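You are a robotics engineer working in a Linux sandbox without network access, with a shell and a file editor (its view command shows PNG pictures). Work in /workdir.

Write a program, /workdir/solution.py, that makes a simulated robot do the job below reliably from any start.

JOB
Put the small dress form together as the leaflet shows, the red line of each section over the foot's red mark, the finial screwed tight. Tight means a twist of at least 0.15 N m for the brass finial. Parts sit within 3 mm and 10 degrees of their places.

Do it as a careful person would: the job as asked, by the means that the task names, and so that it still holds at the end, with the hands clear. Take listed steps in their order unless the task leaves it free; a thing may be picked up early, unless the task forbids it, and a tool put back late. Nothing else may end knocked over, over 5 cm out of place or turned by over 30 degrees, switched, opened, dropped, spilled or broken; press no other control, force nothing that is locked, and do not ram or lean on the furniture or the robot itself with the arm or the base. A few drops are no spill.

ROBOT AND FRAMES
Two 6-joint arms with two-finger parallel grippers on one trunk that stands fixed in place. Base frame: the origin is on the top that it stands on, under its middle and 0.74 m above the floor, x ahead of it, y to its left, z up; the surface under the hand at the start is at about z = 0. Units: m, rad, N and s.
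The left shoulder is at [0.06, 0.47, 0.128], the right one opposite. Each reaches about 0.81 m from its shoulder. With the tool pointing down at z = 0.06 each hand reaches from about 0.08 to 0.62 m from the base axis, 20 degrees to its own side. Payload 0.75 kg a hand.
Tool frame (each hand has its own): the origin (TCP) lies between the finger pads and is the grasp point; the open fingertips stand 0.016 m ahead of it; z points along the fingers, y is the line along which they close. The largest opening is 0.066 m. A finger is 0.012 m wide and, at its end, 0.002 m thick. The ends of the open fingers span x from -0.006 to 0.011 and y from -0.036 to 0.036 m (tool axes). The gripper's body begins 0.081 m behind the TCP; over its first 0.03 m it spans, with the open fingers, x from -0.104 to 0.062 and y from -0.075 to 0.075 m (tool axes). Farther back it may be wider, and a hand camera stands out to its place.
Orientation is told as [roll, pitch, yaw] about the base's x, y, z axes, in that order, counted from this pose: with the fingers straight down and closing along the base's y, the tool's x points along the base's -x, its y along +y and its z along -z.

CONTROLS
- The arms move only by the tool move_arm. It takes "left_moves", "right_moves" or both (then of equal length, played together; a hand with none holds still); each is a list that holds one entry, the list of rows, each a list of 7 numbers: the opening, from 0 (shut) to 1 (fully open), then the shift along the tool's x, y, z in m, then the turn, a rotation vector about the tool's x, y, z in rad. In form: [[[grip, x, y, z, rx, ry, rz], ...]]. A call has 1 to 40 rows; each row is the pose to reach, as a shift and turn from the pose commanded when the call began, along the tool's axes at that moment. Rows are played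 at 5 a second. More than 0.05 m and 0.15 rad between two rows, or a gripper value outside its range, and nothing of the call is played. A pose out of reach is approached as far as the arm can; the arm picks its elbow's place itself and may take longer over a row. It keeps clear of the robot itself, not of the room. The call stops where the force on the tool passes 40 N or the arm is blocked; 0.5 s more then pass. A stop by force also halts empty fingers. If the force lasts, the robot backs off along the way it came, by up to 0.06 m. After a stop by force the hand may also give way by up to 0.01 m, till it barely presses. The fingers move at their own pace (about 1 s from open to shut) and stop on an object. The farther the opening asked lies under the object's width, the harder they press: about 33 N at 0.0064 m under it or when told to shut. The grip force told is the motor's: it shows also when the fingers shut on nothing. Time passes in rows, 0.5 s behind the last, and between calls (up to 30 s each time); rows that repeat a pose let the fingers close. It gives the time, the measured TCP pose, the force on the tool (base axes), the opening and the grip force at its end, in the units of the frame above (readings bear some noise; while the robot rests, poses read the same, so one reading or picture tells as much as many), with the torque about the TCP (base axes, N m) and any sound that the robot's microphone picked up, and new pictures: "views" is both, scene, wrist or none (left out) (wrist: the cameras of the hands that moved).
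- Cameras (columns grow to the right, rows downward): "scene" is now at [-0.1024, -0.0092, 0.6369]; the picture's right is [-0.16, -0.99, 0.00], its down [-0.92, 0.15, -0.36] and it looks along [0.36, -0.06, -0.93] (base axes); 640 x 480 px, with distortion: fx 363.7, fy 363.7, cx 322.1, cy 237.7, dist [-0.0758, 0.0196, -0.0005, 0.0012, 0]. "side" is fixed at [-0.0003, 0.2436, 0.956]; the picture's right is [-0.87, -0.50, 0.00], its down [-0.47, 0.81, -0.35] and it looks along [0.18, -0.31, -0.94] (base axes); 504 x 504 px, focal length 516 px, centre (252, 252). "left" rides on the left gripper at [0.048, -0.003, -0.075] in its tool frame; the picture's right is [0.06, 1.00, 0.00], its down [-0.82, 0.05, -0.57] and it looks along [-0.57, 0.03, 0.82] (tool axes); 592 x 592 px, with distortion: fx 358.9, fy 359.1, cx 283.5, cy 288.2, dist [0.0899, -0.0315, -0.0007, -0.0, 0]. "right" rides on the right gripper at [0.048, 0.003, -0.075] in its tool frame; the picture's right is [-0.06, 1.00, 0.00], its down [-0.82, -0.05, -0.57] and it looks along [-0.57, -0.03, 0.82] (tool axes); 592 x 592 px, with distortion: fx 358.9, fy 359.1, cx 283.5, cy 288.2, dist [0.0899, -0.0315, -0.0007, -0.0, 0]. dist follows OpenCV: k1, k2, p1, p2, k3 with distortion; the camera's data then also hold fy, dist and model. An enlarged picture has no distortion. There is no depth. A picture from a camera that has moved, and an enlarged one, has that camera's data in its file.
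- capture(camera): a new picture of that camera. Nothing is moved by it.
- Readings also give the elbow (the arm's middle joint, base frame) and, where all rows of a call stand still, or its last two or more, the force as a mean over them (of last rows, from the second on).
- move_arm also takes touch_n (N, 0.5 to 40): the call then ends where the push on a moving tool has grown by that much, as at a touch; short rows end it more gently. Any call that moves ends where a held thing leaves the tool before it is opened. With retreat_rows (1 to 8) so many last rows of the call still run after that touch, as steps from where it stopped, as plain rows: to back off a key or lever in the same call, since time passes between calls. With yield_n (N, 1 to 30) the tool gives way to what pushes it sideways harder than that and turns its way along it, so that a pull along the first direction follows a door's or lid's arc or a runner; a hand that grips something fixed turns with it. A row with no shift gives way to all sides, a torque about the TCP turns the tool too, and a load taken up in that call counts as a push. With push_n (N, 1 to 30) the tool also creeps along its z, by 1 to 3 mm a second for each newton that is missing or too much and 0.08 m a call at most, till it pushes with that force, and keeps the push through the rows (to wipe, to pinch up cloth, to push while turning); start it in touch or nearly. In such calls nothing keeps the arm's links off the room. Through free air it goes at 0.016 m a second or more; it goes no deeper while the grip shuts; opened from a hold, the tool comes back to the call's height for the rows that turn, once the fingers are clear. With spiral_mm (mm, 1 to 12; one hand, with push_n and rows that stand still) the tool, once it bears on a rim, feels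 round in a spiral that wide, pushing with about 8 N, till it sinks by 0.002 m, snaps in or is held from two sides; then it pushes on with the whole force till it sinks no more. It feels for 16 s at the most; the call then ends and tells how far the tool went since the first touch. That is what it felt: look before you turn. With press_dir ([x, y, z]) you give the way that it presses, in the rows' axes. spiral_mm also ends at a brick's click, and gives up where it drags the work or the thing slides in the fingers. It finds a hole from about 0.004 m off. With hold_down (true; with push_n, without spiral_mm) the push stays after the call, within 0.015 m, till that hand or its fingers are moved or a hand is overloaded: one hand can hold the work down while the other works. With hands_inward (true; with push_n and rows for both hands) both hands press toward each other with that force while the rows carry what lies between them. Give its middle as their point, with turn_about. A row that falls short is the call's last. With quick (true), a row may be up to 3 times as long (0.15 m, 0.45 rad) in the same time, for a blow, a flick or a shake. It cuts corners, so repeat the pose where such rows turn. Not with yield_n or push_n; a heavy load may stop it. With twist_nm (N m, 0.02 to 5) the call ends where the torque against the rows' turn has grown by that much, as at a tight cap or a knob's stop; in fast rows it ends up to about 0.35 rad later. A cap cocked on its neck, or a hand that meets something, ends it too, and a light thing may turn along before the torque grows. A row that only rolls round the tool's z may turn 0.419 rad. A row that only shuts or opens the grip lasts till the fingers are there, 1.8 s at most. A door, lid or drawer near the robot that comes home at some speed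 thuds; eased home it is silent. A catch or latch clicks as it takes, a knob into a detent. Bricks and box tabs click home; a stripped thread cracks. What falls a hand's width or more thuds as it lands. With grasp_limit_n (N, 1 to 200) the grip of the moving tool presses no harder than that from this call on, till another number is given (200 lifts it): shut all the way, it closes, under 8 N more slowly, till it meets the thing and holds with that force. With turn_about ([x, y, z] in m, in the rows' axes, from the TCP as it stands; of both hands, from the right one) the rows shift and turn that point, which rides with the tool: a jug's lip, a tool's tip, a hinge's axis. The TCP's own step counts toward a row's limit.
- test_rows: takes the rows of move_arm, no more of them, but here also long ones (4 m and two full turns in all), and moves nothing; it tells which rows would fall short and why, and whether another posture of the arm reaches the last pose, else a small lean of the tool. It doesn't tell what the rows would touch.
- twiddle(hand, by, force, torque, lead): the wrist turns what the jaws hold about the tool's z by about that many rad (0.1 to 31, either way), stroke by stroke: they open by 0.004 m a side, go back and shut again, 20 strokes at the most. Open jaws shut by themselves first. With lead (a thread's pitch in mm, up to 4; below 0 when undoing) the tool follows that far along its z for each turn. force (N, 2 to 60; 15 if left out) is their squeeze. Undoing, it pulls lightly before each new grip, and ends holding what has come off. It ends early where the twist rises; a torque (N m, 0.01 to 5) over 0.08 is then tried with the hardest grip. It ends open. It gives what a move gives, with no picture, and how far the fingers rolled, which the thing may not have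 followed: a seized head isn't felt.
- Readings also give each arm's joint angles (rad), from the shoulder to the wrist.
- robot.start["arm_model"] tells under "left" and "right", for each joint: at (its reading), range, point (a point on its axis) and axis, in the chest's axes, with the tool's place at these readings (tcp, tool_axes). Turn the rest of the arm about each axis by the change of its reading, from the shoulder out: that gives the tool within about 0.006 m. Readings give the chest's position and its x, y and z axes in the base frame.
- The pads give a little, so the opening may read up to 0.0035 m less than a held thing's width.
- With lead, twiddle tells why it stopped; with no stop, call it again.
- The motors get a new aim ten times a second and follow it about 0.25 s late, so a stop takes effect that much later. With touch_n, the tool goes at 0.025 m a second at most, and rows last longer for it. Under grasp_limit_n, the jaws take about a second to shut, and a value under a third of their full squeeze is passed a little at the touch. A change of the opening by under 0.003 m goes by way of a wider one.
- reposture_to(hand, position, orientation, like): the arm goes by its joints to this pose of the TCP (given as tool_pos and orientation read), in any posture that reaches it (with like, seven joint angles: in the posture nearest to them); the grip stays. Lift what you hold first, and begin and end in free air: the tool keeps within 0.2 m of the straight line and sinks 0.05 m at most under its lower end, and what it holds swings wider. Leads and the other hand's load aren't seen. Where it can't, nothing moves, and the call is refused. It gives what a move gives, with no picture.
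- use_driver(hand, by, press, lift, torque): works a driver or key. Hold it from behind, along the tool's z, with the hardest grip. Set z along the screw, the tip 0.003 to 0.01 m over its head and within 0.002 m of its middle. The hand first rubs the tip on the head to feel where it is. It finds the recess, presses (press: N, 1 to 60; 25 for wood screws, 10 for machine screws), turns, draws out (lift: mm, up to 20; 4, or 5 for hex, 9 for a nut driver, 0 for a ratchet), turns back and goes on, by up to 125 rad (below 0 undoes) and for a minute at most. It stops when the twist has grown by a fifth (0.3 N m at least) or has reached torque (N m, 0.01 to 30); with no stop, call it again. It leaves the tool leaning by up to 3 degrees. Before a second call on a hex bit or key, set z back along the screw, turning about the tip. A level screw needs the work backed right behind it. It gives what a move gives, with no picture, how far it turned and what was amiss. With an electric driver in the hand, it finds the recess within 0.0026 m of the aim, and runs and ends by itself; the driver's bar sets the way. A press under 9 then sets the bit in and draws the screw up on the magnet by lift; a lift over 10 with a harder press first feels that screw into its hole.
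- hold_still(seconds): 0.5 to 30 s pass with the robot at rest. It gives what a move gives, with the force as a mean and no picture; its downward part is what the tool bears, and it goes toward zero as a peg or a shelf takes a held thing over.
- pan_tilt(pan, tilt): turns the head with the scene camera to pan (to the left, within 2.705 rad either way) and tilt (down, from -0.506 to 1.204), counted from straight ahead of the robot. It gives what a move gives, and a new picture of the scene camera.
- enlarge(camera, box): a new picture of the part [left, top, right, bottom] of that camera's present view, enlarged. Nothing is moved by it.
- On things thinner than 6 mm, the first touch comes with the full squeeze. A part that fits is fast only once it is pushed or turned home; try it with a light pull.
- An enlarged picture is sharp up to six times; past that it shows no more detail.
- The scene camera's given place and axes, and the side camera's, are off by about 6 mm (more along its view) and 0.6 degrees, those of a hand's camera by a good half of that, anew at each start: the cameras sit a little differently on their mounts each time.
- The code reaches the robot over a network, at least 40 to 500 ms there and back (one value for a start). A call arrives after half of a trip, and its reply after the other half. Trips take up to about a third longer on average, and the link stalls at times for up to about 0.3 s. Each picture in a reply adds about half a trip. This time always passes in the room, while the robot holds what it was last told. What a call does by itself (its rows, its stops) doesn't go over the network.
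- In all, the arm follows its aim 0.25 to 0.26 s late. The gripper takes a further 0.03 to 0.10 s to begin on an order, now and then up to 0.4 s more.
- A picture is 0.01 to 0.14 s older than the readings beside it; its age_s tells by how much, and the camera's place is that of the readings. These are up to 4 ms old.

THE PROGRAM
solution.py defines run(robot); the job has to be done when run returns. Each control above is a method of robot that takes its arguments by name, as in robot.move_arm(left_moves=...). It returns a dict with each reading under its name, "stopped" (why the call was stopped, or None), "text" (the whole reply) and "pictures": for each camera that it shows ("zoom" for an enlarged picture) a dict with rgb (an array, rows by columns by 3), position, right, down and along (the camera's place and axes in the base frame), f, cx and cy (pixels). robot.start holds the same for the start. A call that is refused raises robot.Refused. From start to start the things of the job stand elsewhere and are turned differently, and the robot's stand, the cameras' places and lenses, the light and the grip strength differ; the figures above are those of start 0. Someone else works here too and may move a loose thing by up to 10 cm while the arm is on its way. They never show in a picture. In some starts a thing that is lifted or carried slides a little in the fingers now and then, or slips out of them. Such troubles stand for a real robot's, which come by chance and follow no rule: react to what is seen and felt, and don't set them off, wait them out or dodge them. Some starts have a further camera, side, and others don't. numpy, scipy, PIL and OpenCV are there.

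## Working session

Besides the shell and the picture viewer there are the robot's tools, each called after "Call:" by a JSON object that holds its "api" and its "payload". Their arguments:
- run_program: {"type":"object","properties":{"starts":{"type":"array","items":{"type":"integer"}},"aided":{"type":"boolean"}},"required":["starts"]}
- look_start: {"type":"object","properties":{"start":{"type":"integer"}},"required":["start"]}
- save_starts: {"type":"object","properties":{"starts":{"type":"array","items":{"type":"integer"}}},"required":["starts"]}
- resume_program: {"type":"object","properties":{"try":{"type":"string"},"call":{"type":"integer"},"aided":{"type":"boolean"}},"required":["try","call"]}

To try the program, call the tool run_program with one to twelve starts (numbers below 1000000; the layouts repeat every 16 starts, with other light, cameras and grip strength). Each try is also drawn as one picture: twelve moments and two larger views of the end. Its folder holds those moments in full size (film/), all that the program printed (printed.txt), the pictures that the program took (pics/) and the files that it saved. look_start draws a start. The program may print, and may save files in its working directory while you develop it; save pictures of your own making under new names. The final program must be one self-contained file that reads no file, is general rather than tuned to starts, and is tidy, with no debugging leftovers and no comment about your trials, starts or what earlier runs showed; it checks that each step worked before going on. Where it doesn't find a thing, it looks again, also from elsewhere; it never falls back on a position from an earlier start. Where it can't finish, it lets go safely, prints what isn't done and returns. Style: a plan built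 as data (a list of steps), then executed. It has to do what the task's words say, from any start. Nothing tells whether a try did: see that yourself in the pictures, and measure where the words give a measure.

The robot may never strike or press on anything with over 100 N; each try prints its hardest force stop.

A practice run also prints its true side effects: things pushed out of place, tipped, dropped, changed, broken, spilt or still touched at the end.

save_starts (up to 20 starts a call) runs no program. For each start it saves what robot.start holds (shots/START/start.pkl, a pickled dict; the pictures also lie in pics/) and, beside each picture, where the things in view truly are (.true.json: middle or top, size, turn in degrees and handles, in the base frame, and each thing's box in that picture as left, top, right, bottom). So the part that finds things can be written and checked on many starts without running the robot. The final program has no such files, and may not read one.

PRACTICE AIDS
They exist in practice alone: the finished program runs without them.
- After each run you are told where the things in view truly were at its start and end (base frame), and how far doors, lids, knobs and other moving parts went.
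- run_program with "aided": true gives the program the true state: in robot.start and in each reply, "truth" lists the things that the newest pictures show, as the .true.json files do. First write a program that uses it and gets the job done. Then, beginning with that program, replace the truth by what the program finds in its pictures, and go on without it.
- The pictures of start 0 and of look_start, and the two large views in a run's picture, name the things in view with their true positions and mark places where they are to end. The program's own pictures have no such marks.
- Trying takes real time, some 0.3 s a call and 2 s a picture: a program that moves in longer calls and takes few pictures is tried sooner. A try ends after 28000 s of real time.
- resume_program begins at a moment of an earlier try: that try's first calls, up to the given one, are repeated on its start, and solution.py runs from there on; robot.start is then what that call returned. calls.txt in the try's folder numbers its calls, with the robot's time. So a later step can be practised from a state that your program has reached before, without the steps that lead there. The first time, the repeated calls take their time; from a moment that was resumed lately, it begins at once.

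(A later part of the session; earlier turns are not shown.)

```bash
cd /workdir && cat src/a_head.py src/b_shapes.py src/bb_belief.py src/c_things.py
```

```text
"""Assembles the small dress form as its leaflet shows."""
import itertools
from collections.abc import Callable
from contextlib import suppress
from dataclasses import dataclass
from functools import cached_property

import cv2
import numpy as np
from scipy.interpolate import PchipInterpolator
from scipy.sparse.csgraph import dijkstra
from scipy.spatial import cKDTree
from scipy.spatial.transform import Rotation

MM = 0.001
DEG = np.pi / 180
UP = np.array([0.0, 0.0, 1.0])


# ---------------------------------------------------------------- geometry

def turn(vector):
    return cv2.Rodrigues(np.asarray(vector, float))[0]


def turn_of(R):
    return Rotation.from_matrix(R).as_rotvec()


def about_x(angle):
    c, s = np.cos(angle), np.sin(angle)
    return np.array([[1, 0, 0], [0, c, -s], [0, s, c]])


def about_y(angle):
    c, s = np.cos(angle), np.sin(angle)
    return np.array([[c, 0, s], [0, 1, 0], [-s, 0, c]])


def about_z(angle):
    c, s = np.cos(angle), np.sin(angle)
    return np.array([[c, -s, 0], [s, c, 0], [0, 0, 1]])


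def pose(R=None, p=(0, 0, 0)):
    T = np.eye(4)
    if R is not None:
        T[:3, :3] = R
    T[:3, 3] = p
    return T


def inverse(T):
    return pose(T[:3, :3].T, -T[:3, :3].T @ T[:3, 3])


def apply(T, points):
    return np.asarray(points) @ T[:3, :3].T + T[:3, 3]


def shifted(T, shift):
    return pose(T[:3, :3], T[:3, 3] + shift)


def nudged(T, twist):
    """T after a shift and a turn about its own origin, both in base axes."""
    return pose(turn(twist[3:]) @ T[:3, :3], T[:3, 3] + twist[:3])


def twist_between(A, B):
    return np.r_[B[:3, 3] - A[:3, 3], turn_of(B[:3, :3] @ A[:3, :3].T)]


def norm(v):
    return np.linalg.norm(v, axis=-1)


def unit(v):
    v = np.asarray(v, float)
    return v / np.maximum(norm(v), 1e-12)[..., None]


def wrap(angle, period=2 * np.pi):
    return (angle + period / 2) % period - period / 2


def heading(v):
    return np.arctan2(v[1], v[0])


def level(angle):
    return np.array([np.cos(angle), np.sin(angle), 0.0])


def angle_between(a, b):
    return np.arccos(np.clip(unit(a) @ unit(b), -1, 1))


def swing(a, b):
    """The smallest rotation that takes direction a to direction b."""
    return turn(unit(np.cross(a, b)) * angle_between(a, b))


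def lever(reach):
    """Carries a twist about one point over to a point that lies so far from it."""
    L = np.eye(6)
    L[:3, 3:] = np.cross(reach, np.eye(3))
    return L


def scatter(T, shift, tilt, about):
    """The covariance of T's twist, if it may shift along and turn about the axes of another pose."""
    G = lever(T[:3, 3] - about[:3, 3]) @ np.kron(np.eye(2), about[:3, :3])
    return G * np.r_[np.broadcast_to(shift, 3), np.broadcast_to(tilt, 3)] ** 2 @ G.T


def widest(covariance, reach):
    """The largest spread, in m, that a twist's covariance gives a point so far from its origin."""
    L = lever(reach)[:3]
    return np.sqrt(np.linalg.eigvalsh(L @ covariance @ L.T)[-1])


# ---------------------------------------------------------------- shapes

def thinned(points, spacing):
    points = points.reshape(-1, 3)
    return points[np.unique(np.round(points / spacing), axis=0, return_index=True)[1]]


class Lathe:
    """A round or oval solid. Rings in mm: z, half width, then half depths to the front (-y) and the back."""

    def __init__(self, rings, sharp=(), power=2.0):
        rings = np.array([(list(r) + [r[1]] * 2)[:4] for r in rings], float) * MM
        breaks = sorted({0, len(rings) - 1, *sharp})
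        self.power, self.skins, profile = power, [], []
        angles = np.linspace(0, 2 * np.pi, 96, endpoint=False)
        for first, last in zip(breaks, breaks[1:]):
            part = rings[first:last + 1]
            along = np.r_[0, np.cumsum(norm(np.diff(part[:, :2], axis=0)))]
            dense = PchipInterpolator(along, part)(np.linspace(0, along[-1], int(along[-1] / MM) + 3))
            points = self.surface(dense, angles)
            around = np.roll(points, -1, 1) - np.roll(points, 1, 1)
            self.skins.append((points, unit(np.cross(around, np.gradient(points, axis=0))), unit(around)))
            profile.append(dense)
        self.profile = np.vstack(profile)
        below = [np.tile(-UP, (len(angles), 1))] + [skin[1][-1] for skin in self.skins]
        above = [skin[1][0] for skin in self.skins] + [np.tile(UP, (len(angles), 1))]
        rims = [(skin[0][0], skin[2][0]) for skin in self.skins] + [(self.skins[-1][0][-1], self.skins[-1][2][-1])]
        self.edges = np.vstack([np.stack([*rim, a, b], 1) for rim, a, b in zip(rims, below, above)])
        wide = self.profile.max(0)
        self.box = np.array([[-wide[1], -wide[2], rings[0, 0]], [wide[1], wide[3], rings[-1, 0]]])

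    def surface(self, rings, angles):
        c, s = np.cos(angles), np.sin(angles)
        scale = (abs(c) ** self.power + abs(s) ** self.power) ** (-1 / self.power)
        x, y = rings[:, 1:2] * c * scale, np.where(s < 0, rings[:, 2:3], rings[:, 3:4]) * s * scale
        return np.stack([x, y, rings[:, :1] + 0 * x], -1)

    def depth(self, X):
        """About how deep points lie inside; negative outside."""
        x, y, z = np.moveaxis(X, -1, 0)
        wide, front, back = (np.interp(z, self.profile[:, 0], self.profile[:, k]) for k in (1, 2, 3))
        deep = np.where(y < 0, front, back)
        radius = (abs(x / wide) ** self.power + abs(y / deep) ** self.power) ** (1 / self.power)
        return np.minimum((1 - radius) * deep, np.minimum(z - self.box[0, 2], self.box[1, 2] - z))

    def outline(self, eye):
        """Points where the smooth sides turn away from the eye, and the outline's direction there."""
        found = []
        for points, normals, _ in self.skins:
            facing = np.sum(normals * (eye - points), -1)
            for axis in (0, 1):
                beside = np.roll(facing, -1, axis)
                cross = facing * beside < 0
                if axis == 0:
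                    cross[-1] = False
                t = (facing[cross] / (facing[cross] - beside[cross]))[:, None]
                X, N = (a[cross] * (1 - t) + np.roll(a, -1, axis)[cross] * t for a in (points, normals))
                found.append(np.stack([X, unit(np.cross(N, eye - X)), N, N], 1))
        return np.vstack(found)

    def cloud(self, spacing):
        """Points on the convex hull."""
        z, sizes = self.profile[:, 0], self.profile[:, 1:]
        heights = np.linspace(z[0], z[-1], int(np.ptp(z) / MM) + 2)
        t = (heights[:, None, None] - z[:, None]) / (z - z[:, None] + 1e-12)
        chords = sizes[:, None] + t[..., None] * (sizes - sizes[:, None])
        hull = np.c_[heights, np.where((abs(t - 0.5) < 0.501)[..., None], chords, 0).max((1, 2))]
        ends = [hull[k] * [1, s, s, s] for k in (0, -1) for s in np.arange(0, 1, MM / hull[k, 1])]
        return thinned(self.surface(np.vstack([hull, ends]), np.arange(0, 2 * np.pi, 0.02)), spacing)


class Prism:
    """A solid of rectangular rings in mm: z and a half width, or z, x0, x1, y0, y1."""

    def __init__(self, rings, hollow=False):
        self.rings = np.array([r if len(r) == 5 else (r[0], -r[1], r[1], -r[1], r[1]) for r in rings], float) * MM
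        corners = np.array([[(x0, y0, z), (x1, y0, z), (x1, y1, z), (x0, y1, z)] for z, x0, x1, y0, y1 in self.rings])
        around = np.roll(corners, -1, 1) - corners
        sides = unit(np.cross(around[:-1], np.diff(corners, axis=0))) * (-1 if hollow else 1)
        faces = np.concatenate([np.tile(-UP, (1, 4, 1)), sides, np.tile(UP, (1, 4, 1))])
        lines = [(corners[i, k], around[i, k], faces[i, k], faces[i + 1, k])
                 for i in range(len(corners)) for k in range(4)]
        if not hollow:
            lines += [(corners[i, k], corners[i + 1, k] - corners[i, k], sides[i, k - 1], sides[i, k])
                      for i in range(len(sides)) for k in range(4)]
        self.edges = np.array([(start + run * (j + 0.5) / n, unit(run), a, b) for start, run, a, b in lines
                               for n in [int(np.clip(norm(run) / MM, 1, 150))] for j in range(n)])
        self.corners, self.box = corners, np.array([corners.min((0, 1)), corners.max((0, 1))])

    def side_depth(self, X):
        x, y, z = np.moveaxis(X, -1, 0)
        x0, x1, y0, y1 = (np.interp(z, self.rings[:, 0], self.rings[:, k]) for k in (1, 2, 3, 4))
        return np.minimum(np.minimum(x - x0, x1 - x), np.minimum(y - y0, y1 - y))

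    def depth(self, X):
        return np.minimum(self.side_depth(X), np.minimum(X[..., 2] - self.box[0, 2], self.box[1, 2] - X[..., 2]))

    def outline(self, eye):
        return np.zeros((0, 4, 3))

    def cloud(self, spacing):
        """Points on the faces."""
        c = self.corners
        sides = [(c[i, k - 1], c[i, k], c[i + 1, k], c[i + 1, k - 1]) for i in range(len(c) - 1) for k in range(4)]
        points = []
        for a, b, d, e in [c[0], c[-1], *sides]:
            u = np.linspace(0, 1, int(max(norm(b - a), norm(d - e)) / spacing) + 2)[:, None, None]
            v = np.linspace(0, 1, int(norm(e - a) / spacing) + 2)[:, None]
            points.append(((a + u * (b - a)) * (1 - v) + (e + u * (d - e)) * v).reshape(-1, 3))
        return thinned(np.vstack(points), spacing / 2)


class Shape:
    """Solids with perhaps a square hole along z and a red line down the front of the first solid."""

    def __init__(self, solids, hole=None, red=0.0, spacing=2.5 * MM):
        self.solids, self.hole, self.red = solids, hole, np.zeros((0, 4, 3))
        edges = [s.edges for s in solids] + ([hole.edges] if hole else [])
        if red:
            angles = -np.pi / 2 + np.array([-red, 0, red])
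            band = solids[0].surface(solids[0].profile, angles)
            run = unit(np.gradient(band, axis=0))
            normal = unit(np.cross([1, 0, 0], run[:, 1]))
            left, self.red, right = (np.stack([band[:, k], run[:, k], normal, normal], 1) for k in range(3))
            edges += [left, right]
        self.edges = np.vstack(edges)
        self.box = np.array([np.min([s.box[0] for s in solids], 0), np.max([s.box[1] for s in solids], 0)])
        self.middle = self.box.mean(0)
        self.corners = np.array(list(itertools.product(*self.box.T)))
        self.height = self.box[1, 2]
        self.cloud = np.vstack([s.cloud(spacing) for s in solids])

    def facing(self, eye):
        """The edges and outlines that face the eye: rows of point, direction and the normals of both faces."""
        toward = unit(eye - self.edges[:, 0])
        front = np.sum(self.edges[:, 2:] * toward[:, None], -1).max(1) > 0.05
        return np.vstack([self.edges[front]] + [s.outline(eye) for s in self.solids])

    def hides(self, X, eye, margin):
        """Which of the points lie behind this shape, grown by the margin, as seen from the eye."""
        hidden = np.zeros(len(X), bool)
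        ray = eye - X + 1e-9
        steps = np.linspace(0.1, 1, 18) ** 2
        for solid in self.solids:
            ends = (solid.box + [[-margin], [margin]] - X[:, None]) / ray[:, None]
            near, far = np.maximum(ends.min(1).max(1), 0), np.minimum(ends.max(1).min(1), 1)
            rows = np.flatnonzero((far > near) & ~hidden)
            if len(rows):
                P = X[rows, None] + ray[rows, None] * (near[rows, None] + (far - near)[rows, None] * steps)[..., None]
                depth = solid.depth(P)
                if self.hole and margin < 0:
                    depth = np.minimum(depth, -self.hole.side_depth(P))
                hidden[rows] = depth.max(1) > -margin
        return hidden


# ---------------------------------------------------------------- what is believed of all poses

class Frame:
    """A pose that rides on its parent's. Its unknowns are a twist in its own axes."""
    size = 6

    def __init__(self, local, parent=None):
        self.local, self.parent = local, parent

    @property
    def T(self):
        return self.local if self.parent is None else self.parent.T @ self.local

    def slopes(self):
        return np.kron(np.eye(2), self.T[:3, :3])

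    def nudge(self, step):
        self.local = self.local @ pose(turn(step[3:]), step[:3])


class Belief:
    """A Kalman filter over the errors of the arms and cameras and the poses of the things."""

    def __init__(self):
        self.slots, self.P = {}, np.zeros((0, 0))

    def add(self, frame, spreads=0.0):
        self.slots[frame] = slice(len(self.P), len(self.P) + frame.size)
        self.P = np.pad(self.P, (0, frame.size))
        self.fade(frame, 0, spreads)
        return frame

    def slopes(self, frame, seen_from=None):
        """How the frame's twist, or its twist relative to another frame, changes with the unknowns."""
        J, origin = np.zeros((6, len(self.P))), frame.T[:3, 3]
        for link, sign in ((frame, 1), (seen_from, -1)):
            while link:
                J[:, self.slots[link]] += sign * lever(origin - link.T[:3, 3]) @ link.slopes()
                link = link.parent
        return J

    def covariance(self, frame, seen_from=None):
        J = self.slopes(frame, seen_from)
        return J @ self.P @ J.T

    def doubt(self, frame, seen_from, point):
        """The largest spread, in m, of a point of the frame relative to the other frame."""
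        return widest(self.covariance(frame, seen_from), frame.T[:3, :3] @ point)

    def loosen(self, frame, shift, tilt, about):
        own = frame.slopes()
        self.P[self.slots[frame], self.slots[frame]] += own.T @ scatter(frame.T, shift, tilt, about) @ own

    def fade(self, frame, kept, spreads=0.0):
        """Lets what is known of the frame give way to fresh errors of these spreads."""
        slot = self.slots[frame]
        self.P[slot] *= kept
        self.P[:, slot] *= kept
        self.P[slot, slot] += np.eye(frame.size) * np.square(spreads) * (1 - kept ** 2)

    def put(self, frame, T, parent=None):
        """Forgets what was known of the frame, and sets its pose."""
        self.fade(frame, 0)
        frame.parent, frame.local = parent, T if parent is None else inverse(parent.T) @ T

    def attach(self, frame, parent):
        """Lets the frame ride on another parent from now on."""
        F, T = np.eye(len(self.P)), frame.T
        F[self.slots[frame]] = frame.slopes().T @ self.slopes(frame, parent)
        self.P = F @ self.P @ F.T
        frame.parent, frame.local = parent, T if parent is None else inverse(parent.T) @ T

    def fuse(self, frame, seen_from, T, weight, pull=0.0):
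        """Takes in that the frame lies at T, or a pull away, were the other frame right. The weight may be singular."""
        relative = T if seen_from is None else inverse(seen_from.T) @ T
        moved = np.zeros(len(self.P))
        for _ in range(3):
            J = self.slopes(frame, seen_from)
            gain = self.P @ J.T @ np.linalg.inv(np.eye(6) + weight @ J @ self.P @ J.T)
            miss = twist_between(frame.T, relative if seen_from is None else seen_from.T @ relative)
            step = gain @ (weight @ (miss + J @ moved) + pull) - moved
            for link, slot in self.slots.items():
                link.nudge(step[slot])
            moved += step
        self.P = self.P - gain @ weight @ J @ self.P
        self.P = (self.P + self.P.T) / 2

    def pin(self, frame, seen_from, T, shift, tilt, about):
        """Takes in that the frame lies at T, to within these spreads along and about the axes of another pose."""
        G = np.linalg.inv(lever(frame.T[:3, 3] - about[:3, 3]) @ np.kron(np.eye(2), about[:3, :3]))
        self.fuse(frame, seen_from, T, G.T / np.r_[np.broadcast_to(shift, 3), np.broadcast_to(tilt, 3)] ** 2 @ G)


# ---------------------------------------------------------------- the things on the table
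# Each has z up its axis from its underside, and its front (the red line) toward -y.

def bored(rings, sharp=(), power=2.0, red=0.0, floor=None):
    top = rings[-1][0]
    mouth = [(0, 7.9), (1.5, 6.4)] if floor is None else [(floor, 6.4)]
    return Shape([Lathe(rings, sharp, power)], Prism([*mouth, (top - 1.5, 6.4), (top, 7.9)], hollow=True), red)


SHAPES = {
    "foot": bored([(0, 57.7), (7.8, 58), (12, 55.1), (15.7, 38.1), (21.6, 21.8), (25.9, 17.9), (40, 18)],
                  sharp=(1, 2, 5), red=0.1, floor=12),
    "pole": Shape([Prism([(0, 4.5), (3, 6), (258.2, 6), (261.8, 3.1)]), Lathe([(30, 17), (34, 17)]),
                   Lathe([(261.8, 2.9), (272.3, 2.9)])]),
    "column": bored([(0, 16), (3.8, 16), (7, 12.5), (12, 14.2), (18, 14.8), (24, 14.3), (29, 12.2), (32, 16), (36, 16)],
                    sharp=(1, 2, 6, 7)),
    "hip": bored([(0, 43.1, 26.7, 28.1), (9.9, 43.2, 26.5, 28.8), (19.8, 43.2, 26.5, 29), (29.7, 42, 26.2, 25.4),
                  (39.5, 39.4, 25.5, 23.3), (50, 35.1, 24.1, 23.6)], power=2.34, red=0.09),
    "waist": bored([(0, 35.1, 24.1, 23.5), (8.9, 31.6, 22.7, 19.8), (18.8, 29.6, 21.9, 19.9), (29.7, 31, 22.6, 20.7),
                    (42, 34.1, 24.9, 22.1)], power=2.34, red=0.09),
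    "bust": bored([(0, 34.1, 24.9, 22), (9.9, 36, 29.1, 22.6), (21.8, 37.4, 32, 23.4), (33.6, 39, 30.3, 23.6),
                   (44.5, 41.5, 25.3, 22.7), (52.4, 45.1, 21, 19.7), (57.4, 44.4, 18.5, 18.2), (62.3, 39.5, 16.5, 16.7),
                   (66.3, 31.6, 15.3, 15.6), (71, 16.9, 14, 14.6)], power=2.34, red=0.09),
    "neck": bored([(0, 13.5), (10, 12.6), (20, 13.6)]),
    "plate": bored([(0, 15), (0.8, 15.9), (8, 16), (9, 15)], sharp=(1, 2)),
    "finial": Shape([Lathe([(0, 9.7), (3, 10), (5.3, 8.1), (9, 11.4), (13, 13.4), (17, 13.1), (20, 13.2), (23, 10.3),
                            (26, 6), (30.4, 2.3)], sharp=(1, 2))]),
    "section board": Shape([Prism([(0.3, -95, 95, -135, 135), (7.8, -95, 95, -135, 135)])], spacing=4 * MM),
    "pole board": Shape([Prism([(0.3, -85, 85, -145, 145), (7.8, -85, 85, -145, 145)])], spacing=4 * MM),
    "leaflet": Shape([Prism([(0, -210, 210, -95, -94), (265, -210, 210, 52, 53)])], spacing=8 * MM),
}
RESTS = Shape([Prism([(z + end, -20, 20, -20, -6) for end in (-6, 6)]) for z in (78.5, 214.5)])  # in the pole's frame

# Brightness, redness and yellowness as logarithms relative to the table's: lowest and highest.
COLOURS = {
    "black": ((-2.0, -0.14, -0.13), (-0.35, 0.04, 0.05)),
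    "wood": ((-0.4, 0.12, 0.18), (0.5, 0.25, 0.34)),
    "canvas": ((-0.55, -0.01, 0.065), (0.45, 0.09, 0.17)),
    "dark wood": ((-1.2, 0.14, 0.06), (-0.3, 0.45, 0.33)),
    "brass": ((-1.0, 0.13, 0.38), (0.4, 0.4, 1.5)),
    "red": ((-1.2, 0.5, -0.2), (0.3, 2.0, 0.3)),
    "paper": ((0.25, -0.06, -0.14), (1.2, 0.06, 0.06)),
    "steel": ((-0.7, -0.08, -0.1), (0.8, 0.05, 0.04)),
}


@dataclass
class Looks:
    """The colour that marks a thing and all that it shows, the tilts it can rest in and its turns to try (degrees)."""
    mark: str
    colours: tuple
    tilts: tuple
    turns: range


BOARD = Looks("wood", ("wood", "canvas"), (0,), range(0, 180, 2))
SECTION = Looks("canvas", ("canvas", "wood", "red", "black"), (0, 90, -90, 180), range(0, 360, 18))
TURNED_WOOD = Looks("dark wood", ("dark wood", "black"), (0, 90), range(0, 180, 18))
LOOKS = {
    "foot": Looks("black", ("black", "red"), (0,), range(0, 360, 10)),
    "pole": Looks("brass", ("steel", "brass"), (90,), range(0, 360, 2)),
    "bust": SECTION, "hip": SECTION, "waist": SECTION, "column": TURNED_WOOD, "plate": TURNED_WOOD,
    "finial": Looks("brass", ("brass",), (0, 76, 139), range(0, 360, 24)),
    "neck": Looks("canvas", ("canvas", "wood", "black"), (0, 90), range(0, 180, 18)),
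    "section board": BOARD, "pole board": BOARD,
    "leaflet": Looks("paper", ("paper",), (0,), range(-150, -30, 3)),
}
FLAT = ("foot", "section board", "pole board", "leaflet")
TABLE = np.array([[-0.07, -0.55], [0.66, 0.55]])


class Thing(Frame):
    def __init__(self, name):
        super().__init__(np.eye(4))
        self.name, self.shape, self.looks = name, SHAPES[name], LOOKS[name]
        self.found, self.front, self.failed = False, 0.0, []

    @property
    def middle(self):
        return apply(self.T, self.shape.middle)
```

```bash
cd /workdir && cat src/e_fit.py src/f_find.py
```

```text
# ---------------------------------------------------------------- fitting shapes to pictures

class Camera(Frame):
    """A camera's frame, and the brightness, redness and yellowness in which it shows the bare table."""
    cast = np.float32([4.9, 0, 0.06])


def told_pose(picture):
    u, _, vt = np.linalg.svd(np.array([picture["right"], picture["down"], picture["along"]]).T)
    return pose(u @ vt, picture["position"])


def undistorted(picture):
    rgb = np.ascontiguousarray(picture["rgb"])
    if "dist" not in picture:
        return rgb
    lens, pinhole = (np.array([[picture["f"], 0, picture["cx"] - 0.5], [0, picture[fy], picture["cy"] - 0.5], [0, 0, 1]])
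                     for fy in ("fy", "f"))
    maps = cv2.initUndistortRectifyMap(lens, np.array(picture["dist"]), None, pinhole, rgb.shape[1::-1], cv2.CV_32FC1)
    return cv2.remap(rgb, *maps, cv2.INTER_CUBIC, borderMode=cv2.BORDER_REPLICATE)


def stitched(tiles):
    """One picture from enlarged ones of a camera that stood still."""
    f = tiles[0]["f"]
    ends = np.array([(np.array([[0, 0], t["rgb"].shape[1::-1]]) - [t["cx"], t["cy"]]) * f / t["f"] for t in tiles])
    centre, size = -ends[:, 0].min(0) - 8, (np.ptp(ends, axis=(0, 1)) - 16).astype(int)
    rgb = np.zeros((size[1], size[0], 3), np.uint8)
    for border in (cv2.BORDER_REPLICATE, cv2.BORDER_TRANSPARENT):
        for tile in tiles:
            scale = f / tile["f"]
            warp = np.c_[np.eye(2) * scale, centre - 0.5 - scale * (np.array([tile["cx"], tile["cy"]]) - 0.5)]
            cv2.warpAffine(np.ascontiguousarray(tile["rgb"]), warp, tuple(size.tolist()), rgb, cv2.INTER_LINEAR, border)
    return dict(tiles[0], rgb=rgb, cx=centre[0], cy=centre[1])


@dataclass
class Sighting:
    """A pose fitted to a picture, the edges' weight and pull on it, and the share of the points that lie on edges."""
    T: np.ndarray
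    weight: np.ndarray
    pull: np.ndarray
    share: float
    count: int


class View:
    """A picture and the frame of the camera that took it."""

    def __init__(self, picture, camera):
        self.camera, self.f, self.rgb = camera, picture["f"], undistorted(picture)
        self.centre = np.array([picture["cx"], picture["cy"]]) - 0.5
        self.size = np.array(self.rgb.shape[1::-1])
        r, g, b = np.moveaxis(np.log(cv2.GaussianBlur(self.rgb.astype(np.float32), (0, 0), 0.7) + 25), -1, 0)
        self.tones = np.dstack([(r + g + b) / 3, (r - g) * 1.5, (g - b) * 1.2])
        self.grain = 1.5 * np.median(norm(np.diff(self.tones[::4], axis=1))) + 0.002
        self.maps = {}

    @property
    def eye(self):
        return self.camera.T[:3, 3]

    def scale(self, X):
        """Pixels to the metre at this point."""
        return self.f / max(apply(inverse(self.camera.T), X)[2], 0.02)

    def project(self, X):
        Y = apply(inverse(self.camera.T), X)
        return self.f * Y[..., :2] / np.maximum(Y[..., 2:], 1e-3) + self.centre

    def ray(self, pixel):
        flat = (np.asarray(pixel) - self.centre) / self.f
        return unit(np.concatenate([flat, np.ones_like(flat[..., :1])], -1) @ self.camera.T[:3, :3].T)

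    def at_height(self, pixel, z):
        ray = self.ray(pixel)
        return self.eye + ray * (z - self.eye[2]) / ray[..., 2:]

    def inside(self, pixels, border=3):
        return np.all((pixels > border) & (pixels < self.size - 1 - border), -1)

    def sample(self, image, pixels):
        at = pixels.astype(np.float32).reshape(len(pixels), -1, 2)
        values = cv2.remap(image, at, None, cv2.INTER_LINEAR, borderMode=cv2.BORDER_REPLICATE)
        return values.reshape(pixels.shape[:-1] + image.shape[2:])

    @cached_property
    def raw_shades(self):
        r, g, b = np.moveaxis(np.log(cv2.GaussianBlur(self.rgb.astype(np.float32), (0, 0), 1) + 8), -1, 0)
        return np.dstack([(r + g + b) / 3, r - g, g - b])

    @cached_property
    def shades(self):
        """Brightness, redness and yellowness relative to those of the picture's grey parts."""
        some, cast = self.raw_shades[::6, ::6].reshape(-1, 3), self.camera.cast
        grey = (norm((some - cast)[:, 1:]) < 0.1) & (some[:, 0] > cast[0] - 0.6)
        return self.raw_shades - (np.median(some[grey], 0) if grey.sum() > 100 else cast)

    def colour(self, pixels, *names):
        """How far, from 0 to 1, the picture shows one of these colours there."""
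        shades = self.sample(self.shades, pixels)
        within = [np.minimum(shades - COLOURS[name][0], COLOURS[name][1] - shades) / [0.15, 0.04, 0.04] for name in names]
        return np.clip(0.7 + np.min(within, -1), 0, 1).max(0) * self.inside(pixels, 0)

    def trace(self, shape, T, hiders=(), spacing=5):
        """Points and directions, in the shape's frame, of its edges that this picture should show."""
        rows = shape.facing(apply(inverse(T), self.eye))
        X = apply(T, rows[:, 0])
        pixels = self.project(X)
        along = self.project(X + rows[:, 1] @ T[:3, :3].T * MM) - pixels
        shown = np.flatnonzero(self.inside(pixels) & (norm(along) * norm(X - self.eye) > 0.15 * self.f * MM))
        shown = shown[in_sight(X[shown], self.eye, [(shape, T, -0.12 * MM), *hiders])]
        cells = (pixels[shown] // spacing) @ [3, 30000] + np.arctan2(*along[shown].T) % np.pi // (np.pi / 3)
        return rows[shown[np.unique(cells, return_index=True)[1]], :2]

    def lay(self, T, trace):
        """The traced points in the base frame and in the picture, and their normals in the picture."""
        X = apply(T, trace[:, 0])
        pixels = self.project(X)
        along = unit(self.project(X + trace[:, 1] @ T[:3, :3].T * 1e-4) - pixels)
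        return X, pixels, along[:, ::-1] * [1, -1]

    def edges_across(self, pixels, normals, reach):
        """The offsets and the clearness of the edges that cross each normal."""
        steps = np.arange(-reach - 2, reach + 3)
        aside = normals[:, ::-1] * [1, -1]
        places = pixels[:, None] + normals[:, None] * steps[:, None]
        strips = np.array([self.sample(self.tones, places + k * aside[:, None]) for k in (-2, 0, 2)])
        across = norm(np.gradient(strips.mean(0), axis=1))
        lengthwise = norm(strips[2] - strips[0]) / 4
        before, here, after = across[:, :-2], across[:, 1:-1], across[:, 2:]
        peak = (here > before) & (here >= after) & (here > 2 * lengthwise[:, 1:-1]) & self.inside(places[:, 1:-1], 1)
        offsets = steps[1:-1] + 0.5 * (before - after) / np.minimum(before - 2 * here + after, -1e-9)
        strength = np.maximum(here - self.grain, 0)
        return np.where(peak, offsets, 0), peak * strength / (strength + 2.5 * self.grain)

    def line_maps(self, cell):
        """For eight directions, how clearly an edge of it passes through or beside each cell of the picture."""
        if cell not in self.maps:
            gx, gy = (cv2.Sobel(self.tones, cv2.CV_32F, *k, scale=1 / 8) for k in ((1, 0), (0, 1)))
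            double = np.sum(gx * gx - gy * gy, -1) + 2j * np.sum(gx * gy, -1)
            strength = np.maximum(np.sqrt(abs(double)) - 1.5 * self.grain, 0)
            strength, angle = strength / (strength + 3 * self.grain), np.angle(double)
            square = np.ones((cell, cell), np.uint8)
            maps = [cv2.dilate((strength * np.clip(3 * np.cos(angle - k * np.pi / 4) - 1.8, 0, 1)).astype(np.float32),
                               square)[cell // 2::cell, cell // 2::cell] for k in range(8)]
            self.maps[cell] = [np.pad(cv2.GaussianBlur(m, (0, 0), 0.6), 60) for m in maps]
        return self.maps[cell]

    def colour_map(self, cell, names):
        if (cell, names) not in self.maps:
            pixels = np.dstack(np.meshgrid(*(np.arange(cell // 2, size, cell) for size in self.size)))
            self.maps[cell, names] = np.pad(self.colour(pixels, *names).astype(np.float32), 60)
        return self.maps[cell, names]

    def slide(self, T, trace, reach, coarseness=0.9 * MM, patches=()):
        """The pose, shifted across the view by up to the reach, that lays the most points on edges, and its score.

        Patches of pixels, colours and a weight add to the score where they come to lie on those colours.
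        """
        X, pixels, normals = self.lay(T, trace[::len(trace) // 200 + 1])
        middle = X.mean(0)
        cell = int(np.clip(round(self.scale(middle) * coarseness), 2, 6))
        n = int(np.clip(reach * self.scale(middle) / cell, 1, 59))

        def gathered(maps, pixels):
            spots = (np.clip(pixels + 0.5, 0, self.size - 1) // cell).astype(int) + 60
            return sum(m[y - n:y + n + 1, x - n:x + n + 1] for m, (x, y) in zip(maps, spots)) / len(spots)

        kinds = np.round(np.arctan2(normals[:, 1], normals[:, 0]) * 8 / np.pi).astype(int) % 8
        score = gathered([self.line_maps(cell)[k] for k in kinds], pixels)
        for patch, names, weight in patches:
            score += weight * gathered(itertools.repeat(self.colour_map(cell, names)), patch)
        gy, gx = np.mgrid[-n:n + 1, -n:n + 1]
        best = np.argmax(score * (1 - 0.1 * (gx ** 2 + gy ** 2) / n ** 2))
        ray = self.ray(self.project(middle) + cell * np.array([gx.flat[best], gy.flat[best]]))
        return shifted(T, self.eye + ray * norm(middle - self.eye) - middle), score.flat[best]

    def edge_terms(self, T, trace, spread):
        """The weight of the twist that would bring the traced points onto their likeliest edges, and its pull."""
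        X, pixels, normals = self.lay(T, trace)
        offsets, clearness = self.edges_across(pixels, normals, int(2.5 * spread) + 1)
        likely = clearness * np.exp(-0.5 * (offsets / spread) ** 2)
        misses, trust = offsets[np.arange(len(X)), likely.argmax(1)], likely.max(1) ** 2 / (likely.sum(1) + 0.05)
        R = self.camera.T[:3, :3]
        Y = (X - self.eye) @ R
        slope = np.c_[normals, -np.sum(normals * Y[:, :2], 1) / Y[:, 2]] * self.f / Y[:, 2:] @ R.T
        J = np.c_[slope, np.cross(X - T[:3, 3], slope)]
        noise = 0.4 + 0.15 * spread ** 2 + (0.15 * MM * self.f / Y[:, 2]) ** 2
        weighted = J.T * trust / noise * min(1, 60 / len(X))
        return weighted @ J, weighted @ misses

    def fit(self, shape, T, prior, covariance, hiders=(), spreads=(8, 5, 3, 2, 1.3, 1.3)):
        """Moves the shape from T till its edges lie on the picture's, held toward a prior pose."""
        for round_, spread in enumerate(spreads):
            if round_ % 2 == 0:
                trace = self.trace(shape, T, hiders)
            if len(trace) < 8:
                return Sighting(T, np.zeros((6, 6)), np.zeros(6), 0.0, 0)
            for _ in range(2):
                weight, pull = self.edge_terms(T, trace, spread)
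                step = np.linalg.solve(np.eye(6) + covariance @ weight, covariance @ pull + twist_between(T, prior))
                T, pull = nudged(T, step), pull - weight @ step
        X, pixels, normals = self.lay(T, trace)
        offsets, clearness = self.edges_across(pixels, normals, 3)
        near = abs(offsets) < 0.8 + 0.2 * MM * self.scale(X.mean(0))
        return Sighting(T, weight, pull, float(np.minimum(2 * clearness * near, 1).max(1).mean()), len(trace))


def in_sight(X, eye, hiders):
    """Which points none of the hiders (shape, pose, margin) hides from the eye."""
    clear = np.ones(len(X), bool)
    for shape, T, margin in hiders:
        local = inverse(T)
        clear[clear] = ~shape.hides(apply(local, X[clear]), apply(local, eye), margin)
    return clear


# ---------------------------------------------------------------- finding things

HALF_TURN = pose(about_z(np.pi))


def red_vote(view, shape, T, hiders):
    """Millimetres of the red line that show where they should, less half those that a sharp picture lacks."""
    X = apply(T, shape.red[:, 0])
    facing = np.sum(shape.red[:, 2] @ T[:3, :3].T * unit(view.eye - X), 1)
    shown = np.flatnonzero((facing > 0.2) & view.inside(view.project(X)))
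    shown = shown[in_sight(X[shown], view.eye, [(shape, T, -0.3 * MM), *hiders])]
    if not len(shown):
        return 0.0
    across = X[shown, None] + np.outer([-9, -3, -1.5, 0, 1.5, 3, 9], T[:3, 0]) * MM
    shades = view.sample(view.shades, view.project(across))
    redness = shades[..., 1] - np.maximum(shades[..., 2] - 0.12, 0)
    red = np.clip((redness[:, 1:-1].max(1) - redness[:, [0, -1]].max(1) - 0.2) / 0.2, 0, 1).sum()
    lacking = red < 3 and view.scale(T[:3, 3]) * MM > 0.75
    return red - lacking * np.sum(facing[shown] > 0.5) / 2


def mark_of(thing, tilt):
    """What gives the thing away at this tilt: a colour or the hole, its place on the thing and its radius."""
    if thing.looks.mark == "canvas" and tilt in (0, 180):
        return "hole", UP * thing.shape.height * (tilt == 0), 6 * MM
    box = thing.shape.solids[1].box if thing.name == "pole" else thing.shape.box
    return thing.looks.mark, box.mean(0), np.sort(box[1] - box[0])[1] / 2


def seeds(view, mark, radius, height, hiders, count=5):
    """Places at this height where the mark gathers at about its size."""
    step = max(2 * MM, radius / 20)
    grid = np.stack(np.meshgrid(*(np.arange(a, b, step) for a, b in TABLE.T), [height]), -1)[:, :, 0]
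    pixels = view.project(grid)

    def blur(values, size):
        return cv2.GaussianBlur(values.astype(np.float32), (0, 0), size / step)

    if mark == "hole":
        light, wood = blur(view.sample(view.shades, pixels)[..., 0], MM), blur(view.colour(pixels, "wood"), MM)
        ring = [np.round(level(a)[:2] * 11 * MM / step).astype(int) for a in np.arange(12) * np.pi / 6]
        light_around, wood_around = (np.array([np.roll(m, k, (0, 1)) for k in ring]) for m in (light, wood))
        gathered = (light_around.mean(0) - 0.5 * light_around.std(0) - blur(light, 3 * MM) - 0.15) * wood_around.mean(0)
    else:
        marked = view.colour(pixels, mark)
        gathered = blur(marked, 0.55 * radius) - 2 * blur(marked, 2 * radius)
    peaks = (gathered == cv2.dilate(gathered, np.ones([int(2 * radius / step) | 1] * 2, np.uint8))) & (gathered > 0.03)
    places = grid[peaks][np.argsort(-gathered[peaks])]
    return places[in_sight(places + 0.03 * (places - view.eye), view.eye, hiders) | (radius > 0.05)][:count]


def rest_spreads(thing, T):
    """How far a thing that was just found may be from where it seems, as the arguments of scatter."""
    middle = pose(None, apply(T, thing.shape.middle))
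    if thing.name in FLAT:
        return np.array([20, 20, 0.3]) * MM, np.array([0.1, 0.1, 20]) * DEG, middle
    return np.array([20, 20, 5]) * MM, np.array([4 if thing.name == "pole" else 10] * 2 + [30]) * DEG, middle


def pushed(thing):
    """The upset of a flat thing that someone has pushed over the table."""
    return np.array([35, 35, 0.1]) * MM, np.array([0.1, 0.1, 12]) * DEG, pose(None, thing.middle)


def patches(view, thing, T):
    """Pixels just inside the thing's outline, which should show its colours, and just outside, which shouldn't."""
    shape = thing.shape
    cloud = shape.solids[0].corners.reshape(-1, 3) if thing.name == "pole" else shape.cloud[::len(shape.cloud) // 500 + 1]
    hull = cv2.convexHull(view.project(apply(T, cloud)).astype(np.float32))[:, 0]
    loop = np.vstack([hull, hull[:1]])
    run = np.r_[0, np.cumsum(norm(np.diff(loop, axis=0)))]
    rim = np.stack([np.interp(np.arange(40) * run[-1] / 40, run, loop[:, k]) for k in (0, 1)], 1)
    outward = unit(np.roll(rim, -1, 0) - np.roll(rim, 1, 0))[:, ::-1] * [1, -1]
    aside = outward * view.scale(T[:3, 3]) * (3 * MM + 0.02 * np.ptp(shape.box, axis=0)[0])
    return [(rim - aside, thing.looks.colours, 0.5), (rim + aside, (thing.looks.mark,), -0.5)]


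def likeness(view, thing, sighting, hiders):
    """How well edges, colours and the red line agree with the thing in that pose."""
    if sighting.count < 20:
        return 0.0
    within, without = (view.colour(patch[view.inside(patch) | ~view.inside(patch).any()], *names).mean()
                       for patch, names, _ in patches(view, thing, sighting.T))
    return (sighting.share * min(1, (within - without) / 0.6)
            + 0.06 * np.tanh(red_vote(view, thing.shape, sighting.T, hiders) / 15))


def laid_out(view, thing, R, spot, place, reach):
    """The score and the pose of the thing, turned so, where it fits best with its spot about at the place."""
    T, score = pose(R, place - R @ spot), 0.0
    for _ in range(1 + (reach > 40 * MM)):
        trace = view.trace(thing.shape, T, spacing=4)
        if len(trace) > 20:
            T, score = view.slide(T, trace, reach, 2 * MM + reach / 25, patches(view, thing, T))
            T = pose(R, view.at_height(view.project(apply(T, spot)), place[2]) - R @ spot)
    return score, T


def refined(view, thing, T, hiders, slack):
    """Likeness and pose of the thing, fitted from T on. Slack is the covariance that the camera's error adds."""
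    sighting = view.fit(thing.shape, T, T, scatter(T, *rest_spreads(thing, T)) + slack(T), hiders)
    tilt = angle_between(sighting.T[:3, 2], UP) / DEG
    off = min(abs(tilt - abs(resting)) for resting in thing.looks.tilts) * DEG
    return likeness(view, thing, sighting, hiders) - 0.04 * (tilt > 45) - 0.5 * off ** 2, sighting.T


def candidates(view, thing, hiders, slack):
    """Likeness and pose of the thing wherever it may be."""
    results = []
    for tilt in thing.looks.tilts:
        mark, spot, radius = mark_of(thing, tilt)
        tipped = about_x(tilt * DEG)
        height = spot @ tipped[2] - (thing.shape.cloud @ tipped[2]).min() + (0 if thing.name in FLAT else 5 * MM)
        for place in seeds(view, mark, radius, height, hiders):
            tried = [laid_out(view, thing, about_z(yaw * DEG) @ tipped, spot, place, 4 * MM + 0.5 * radius)
                     for yaw in thing.looks.turns]
            results += [refined(view, thing, T, hiders, slack)
                        for score, T in sorted(tried, key=lambda t: -t[0])[:3] if score > 0.4]
    return results
```

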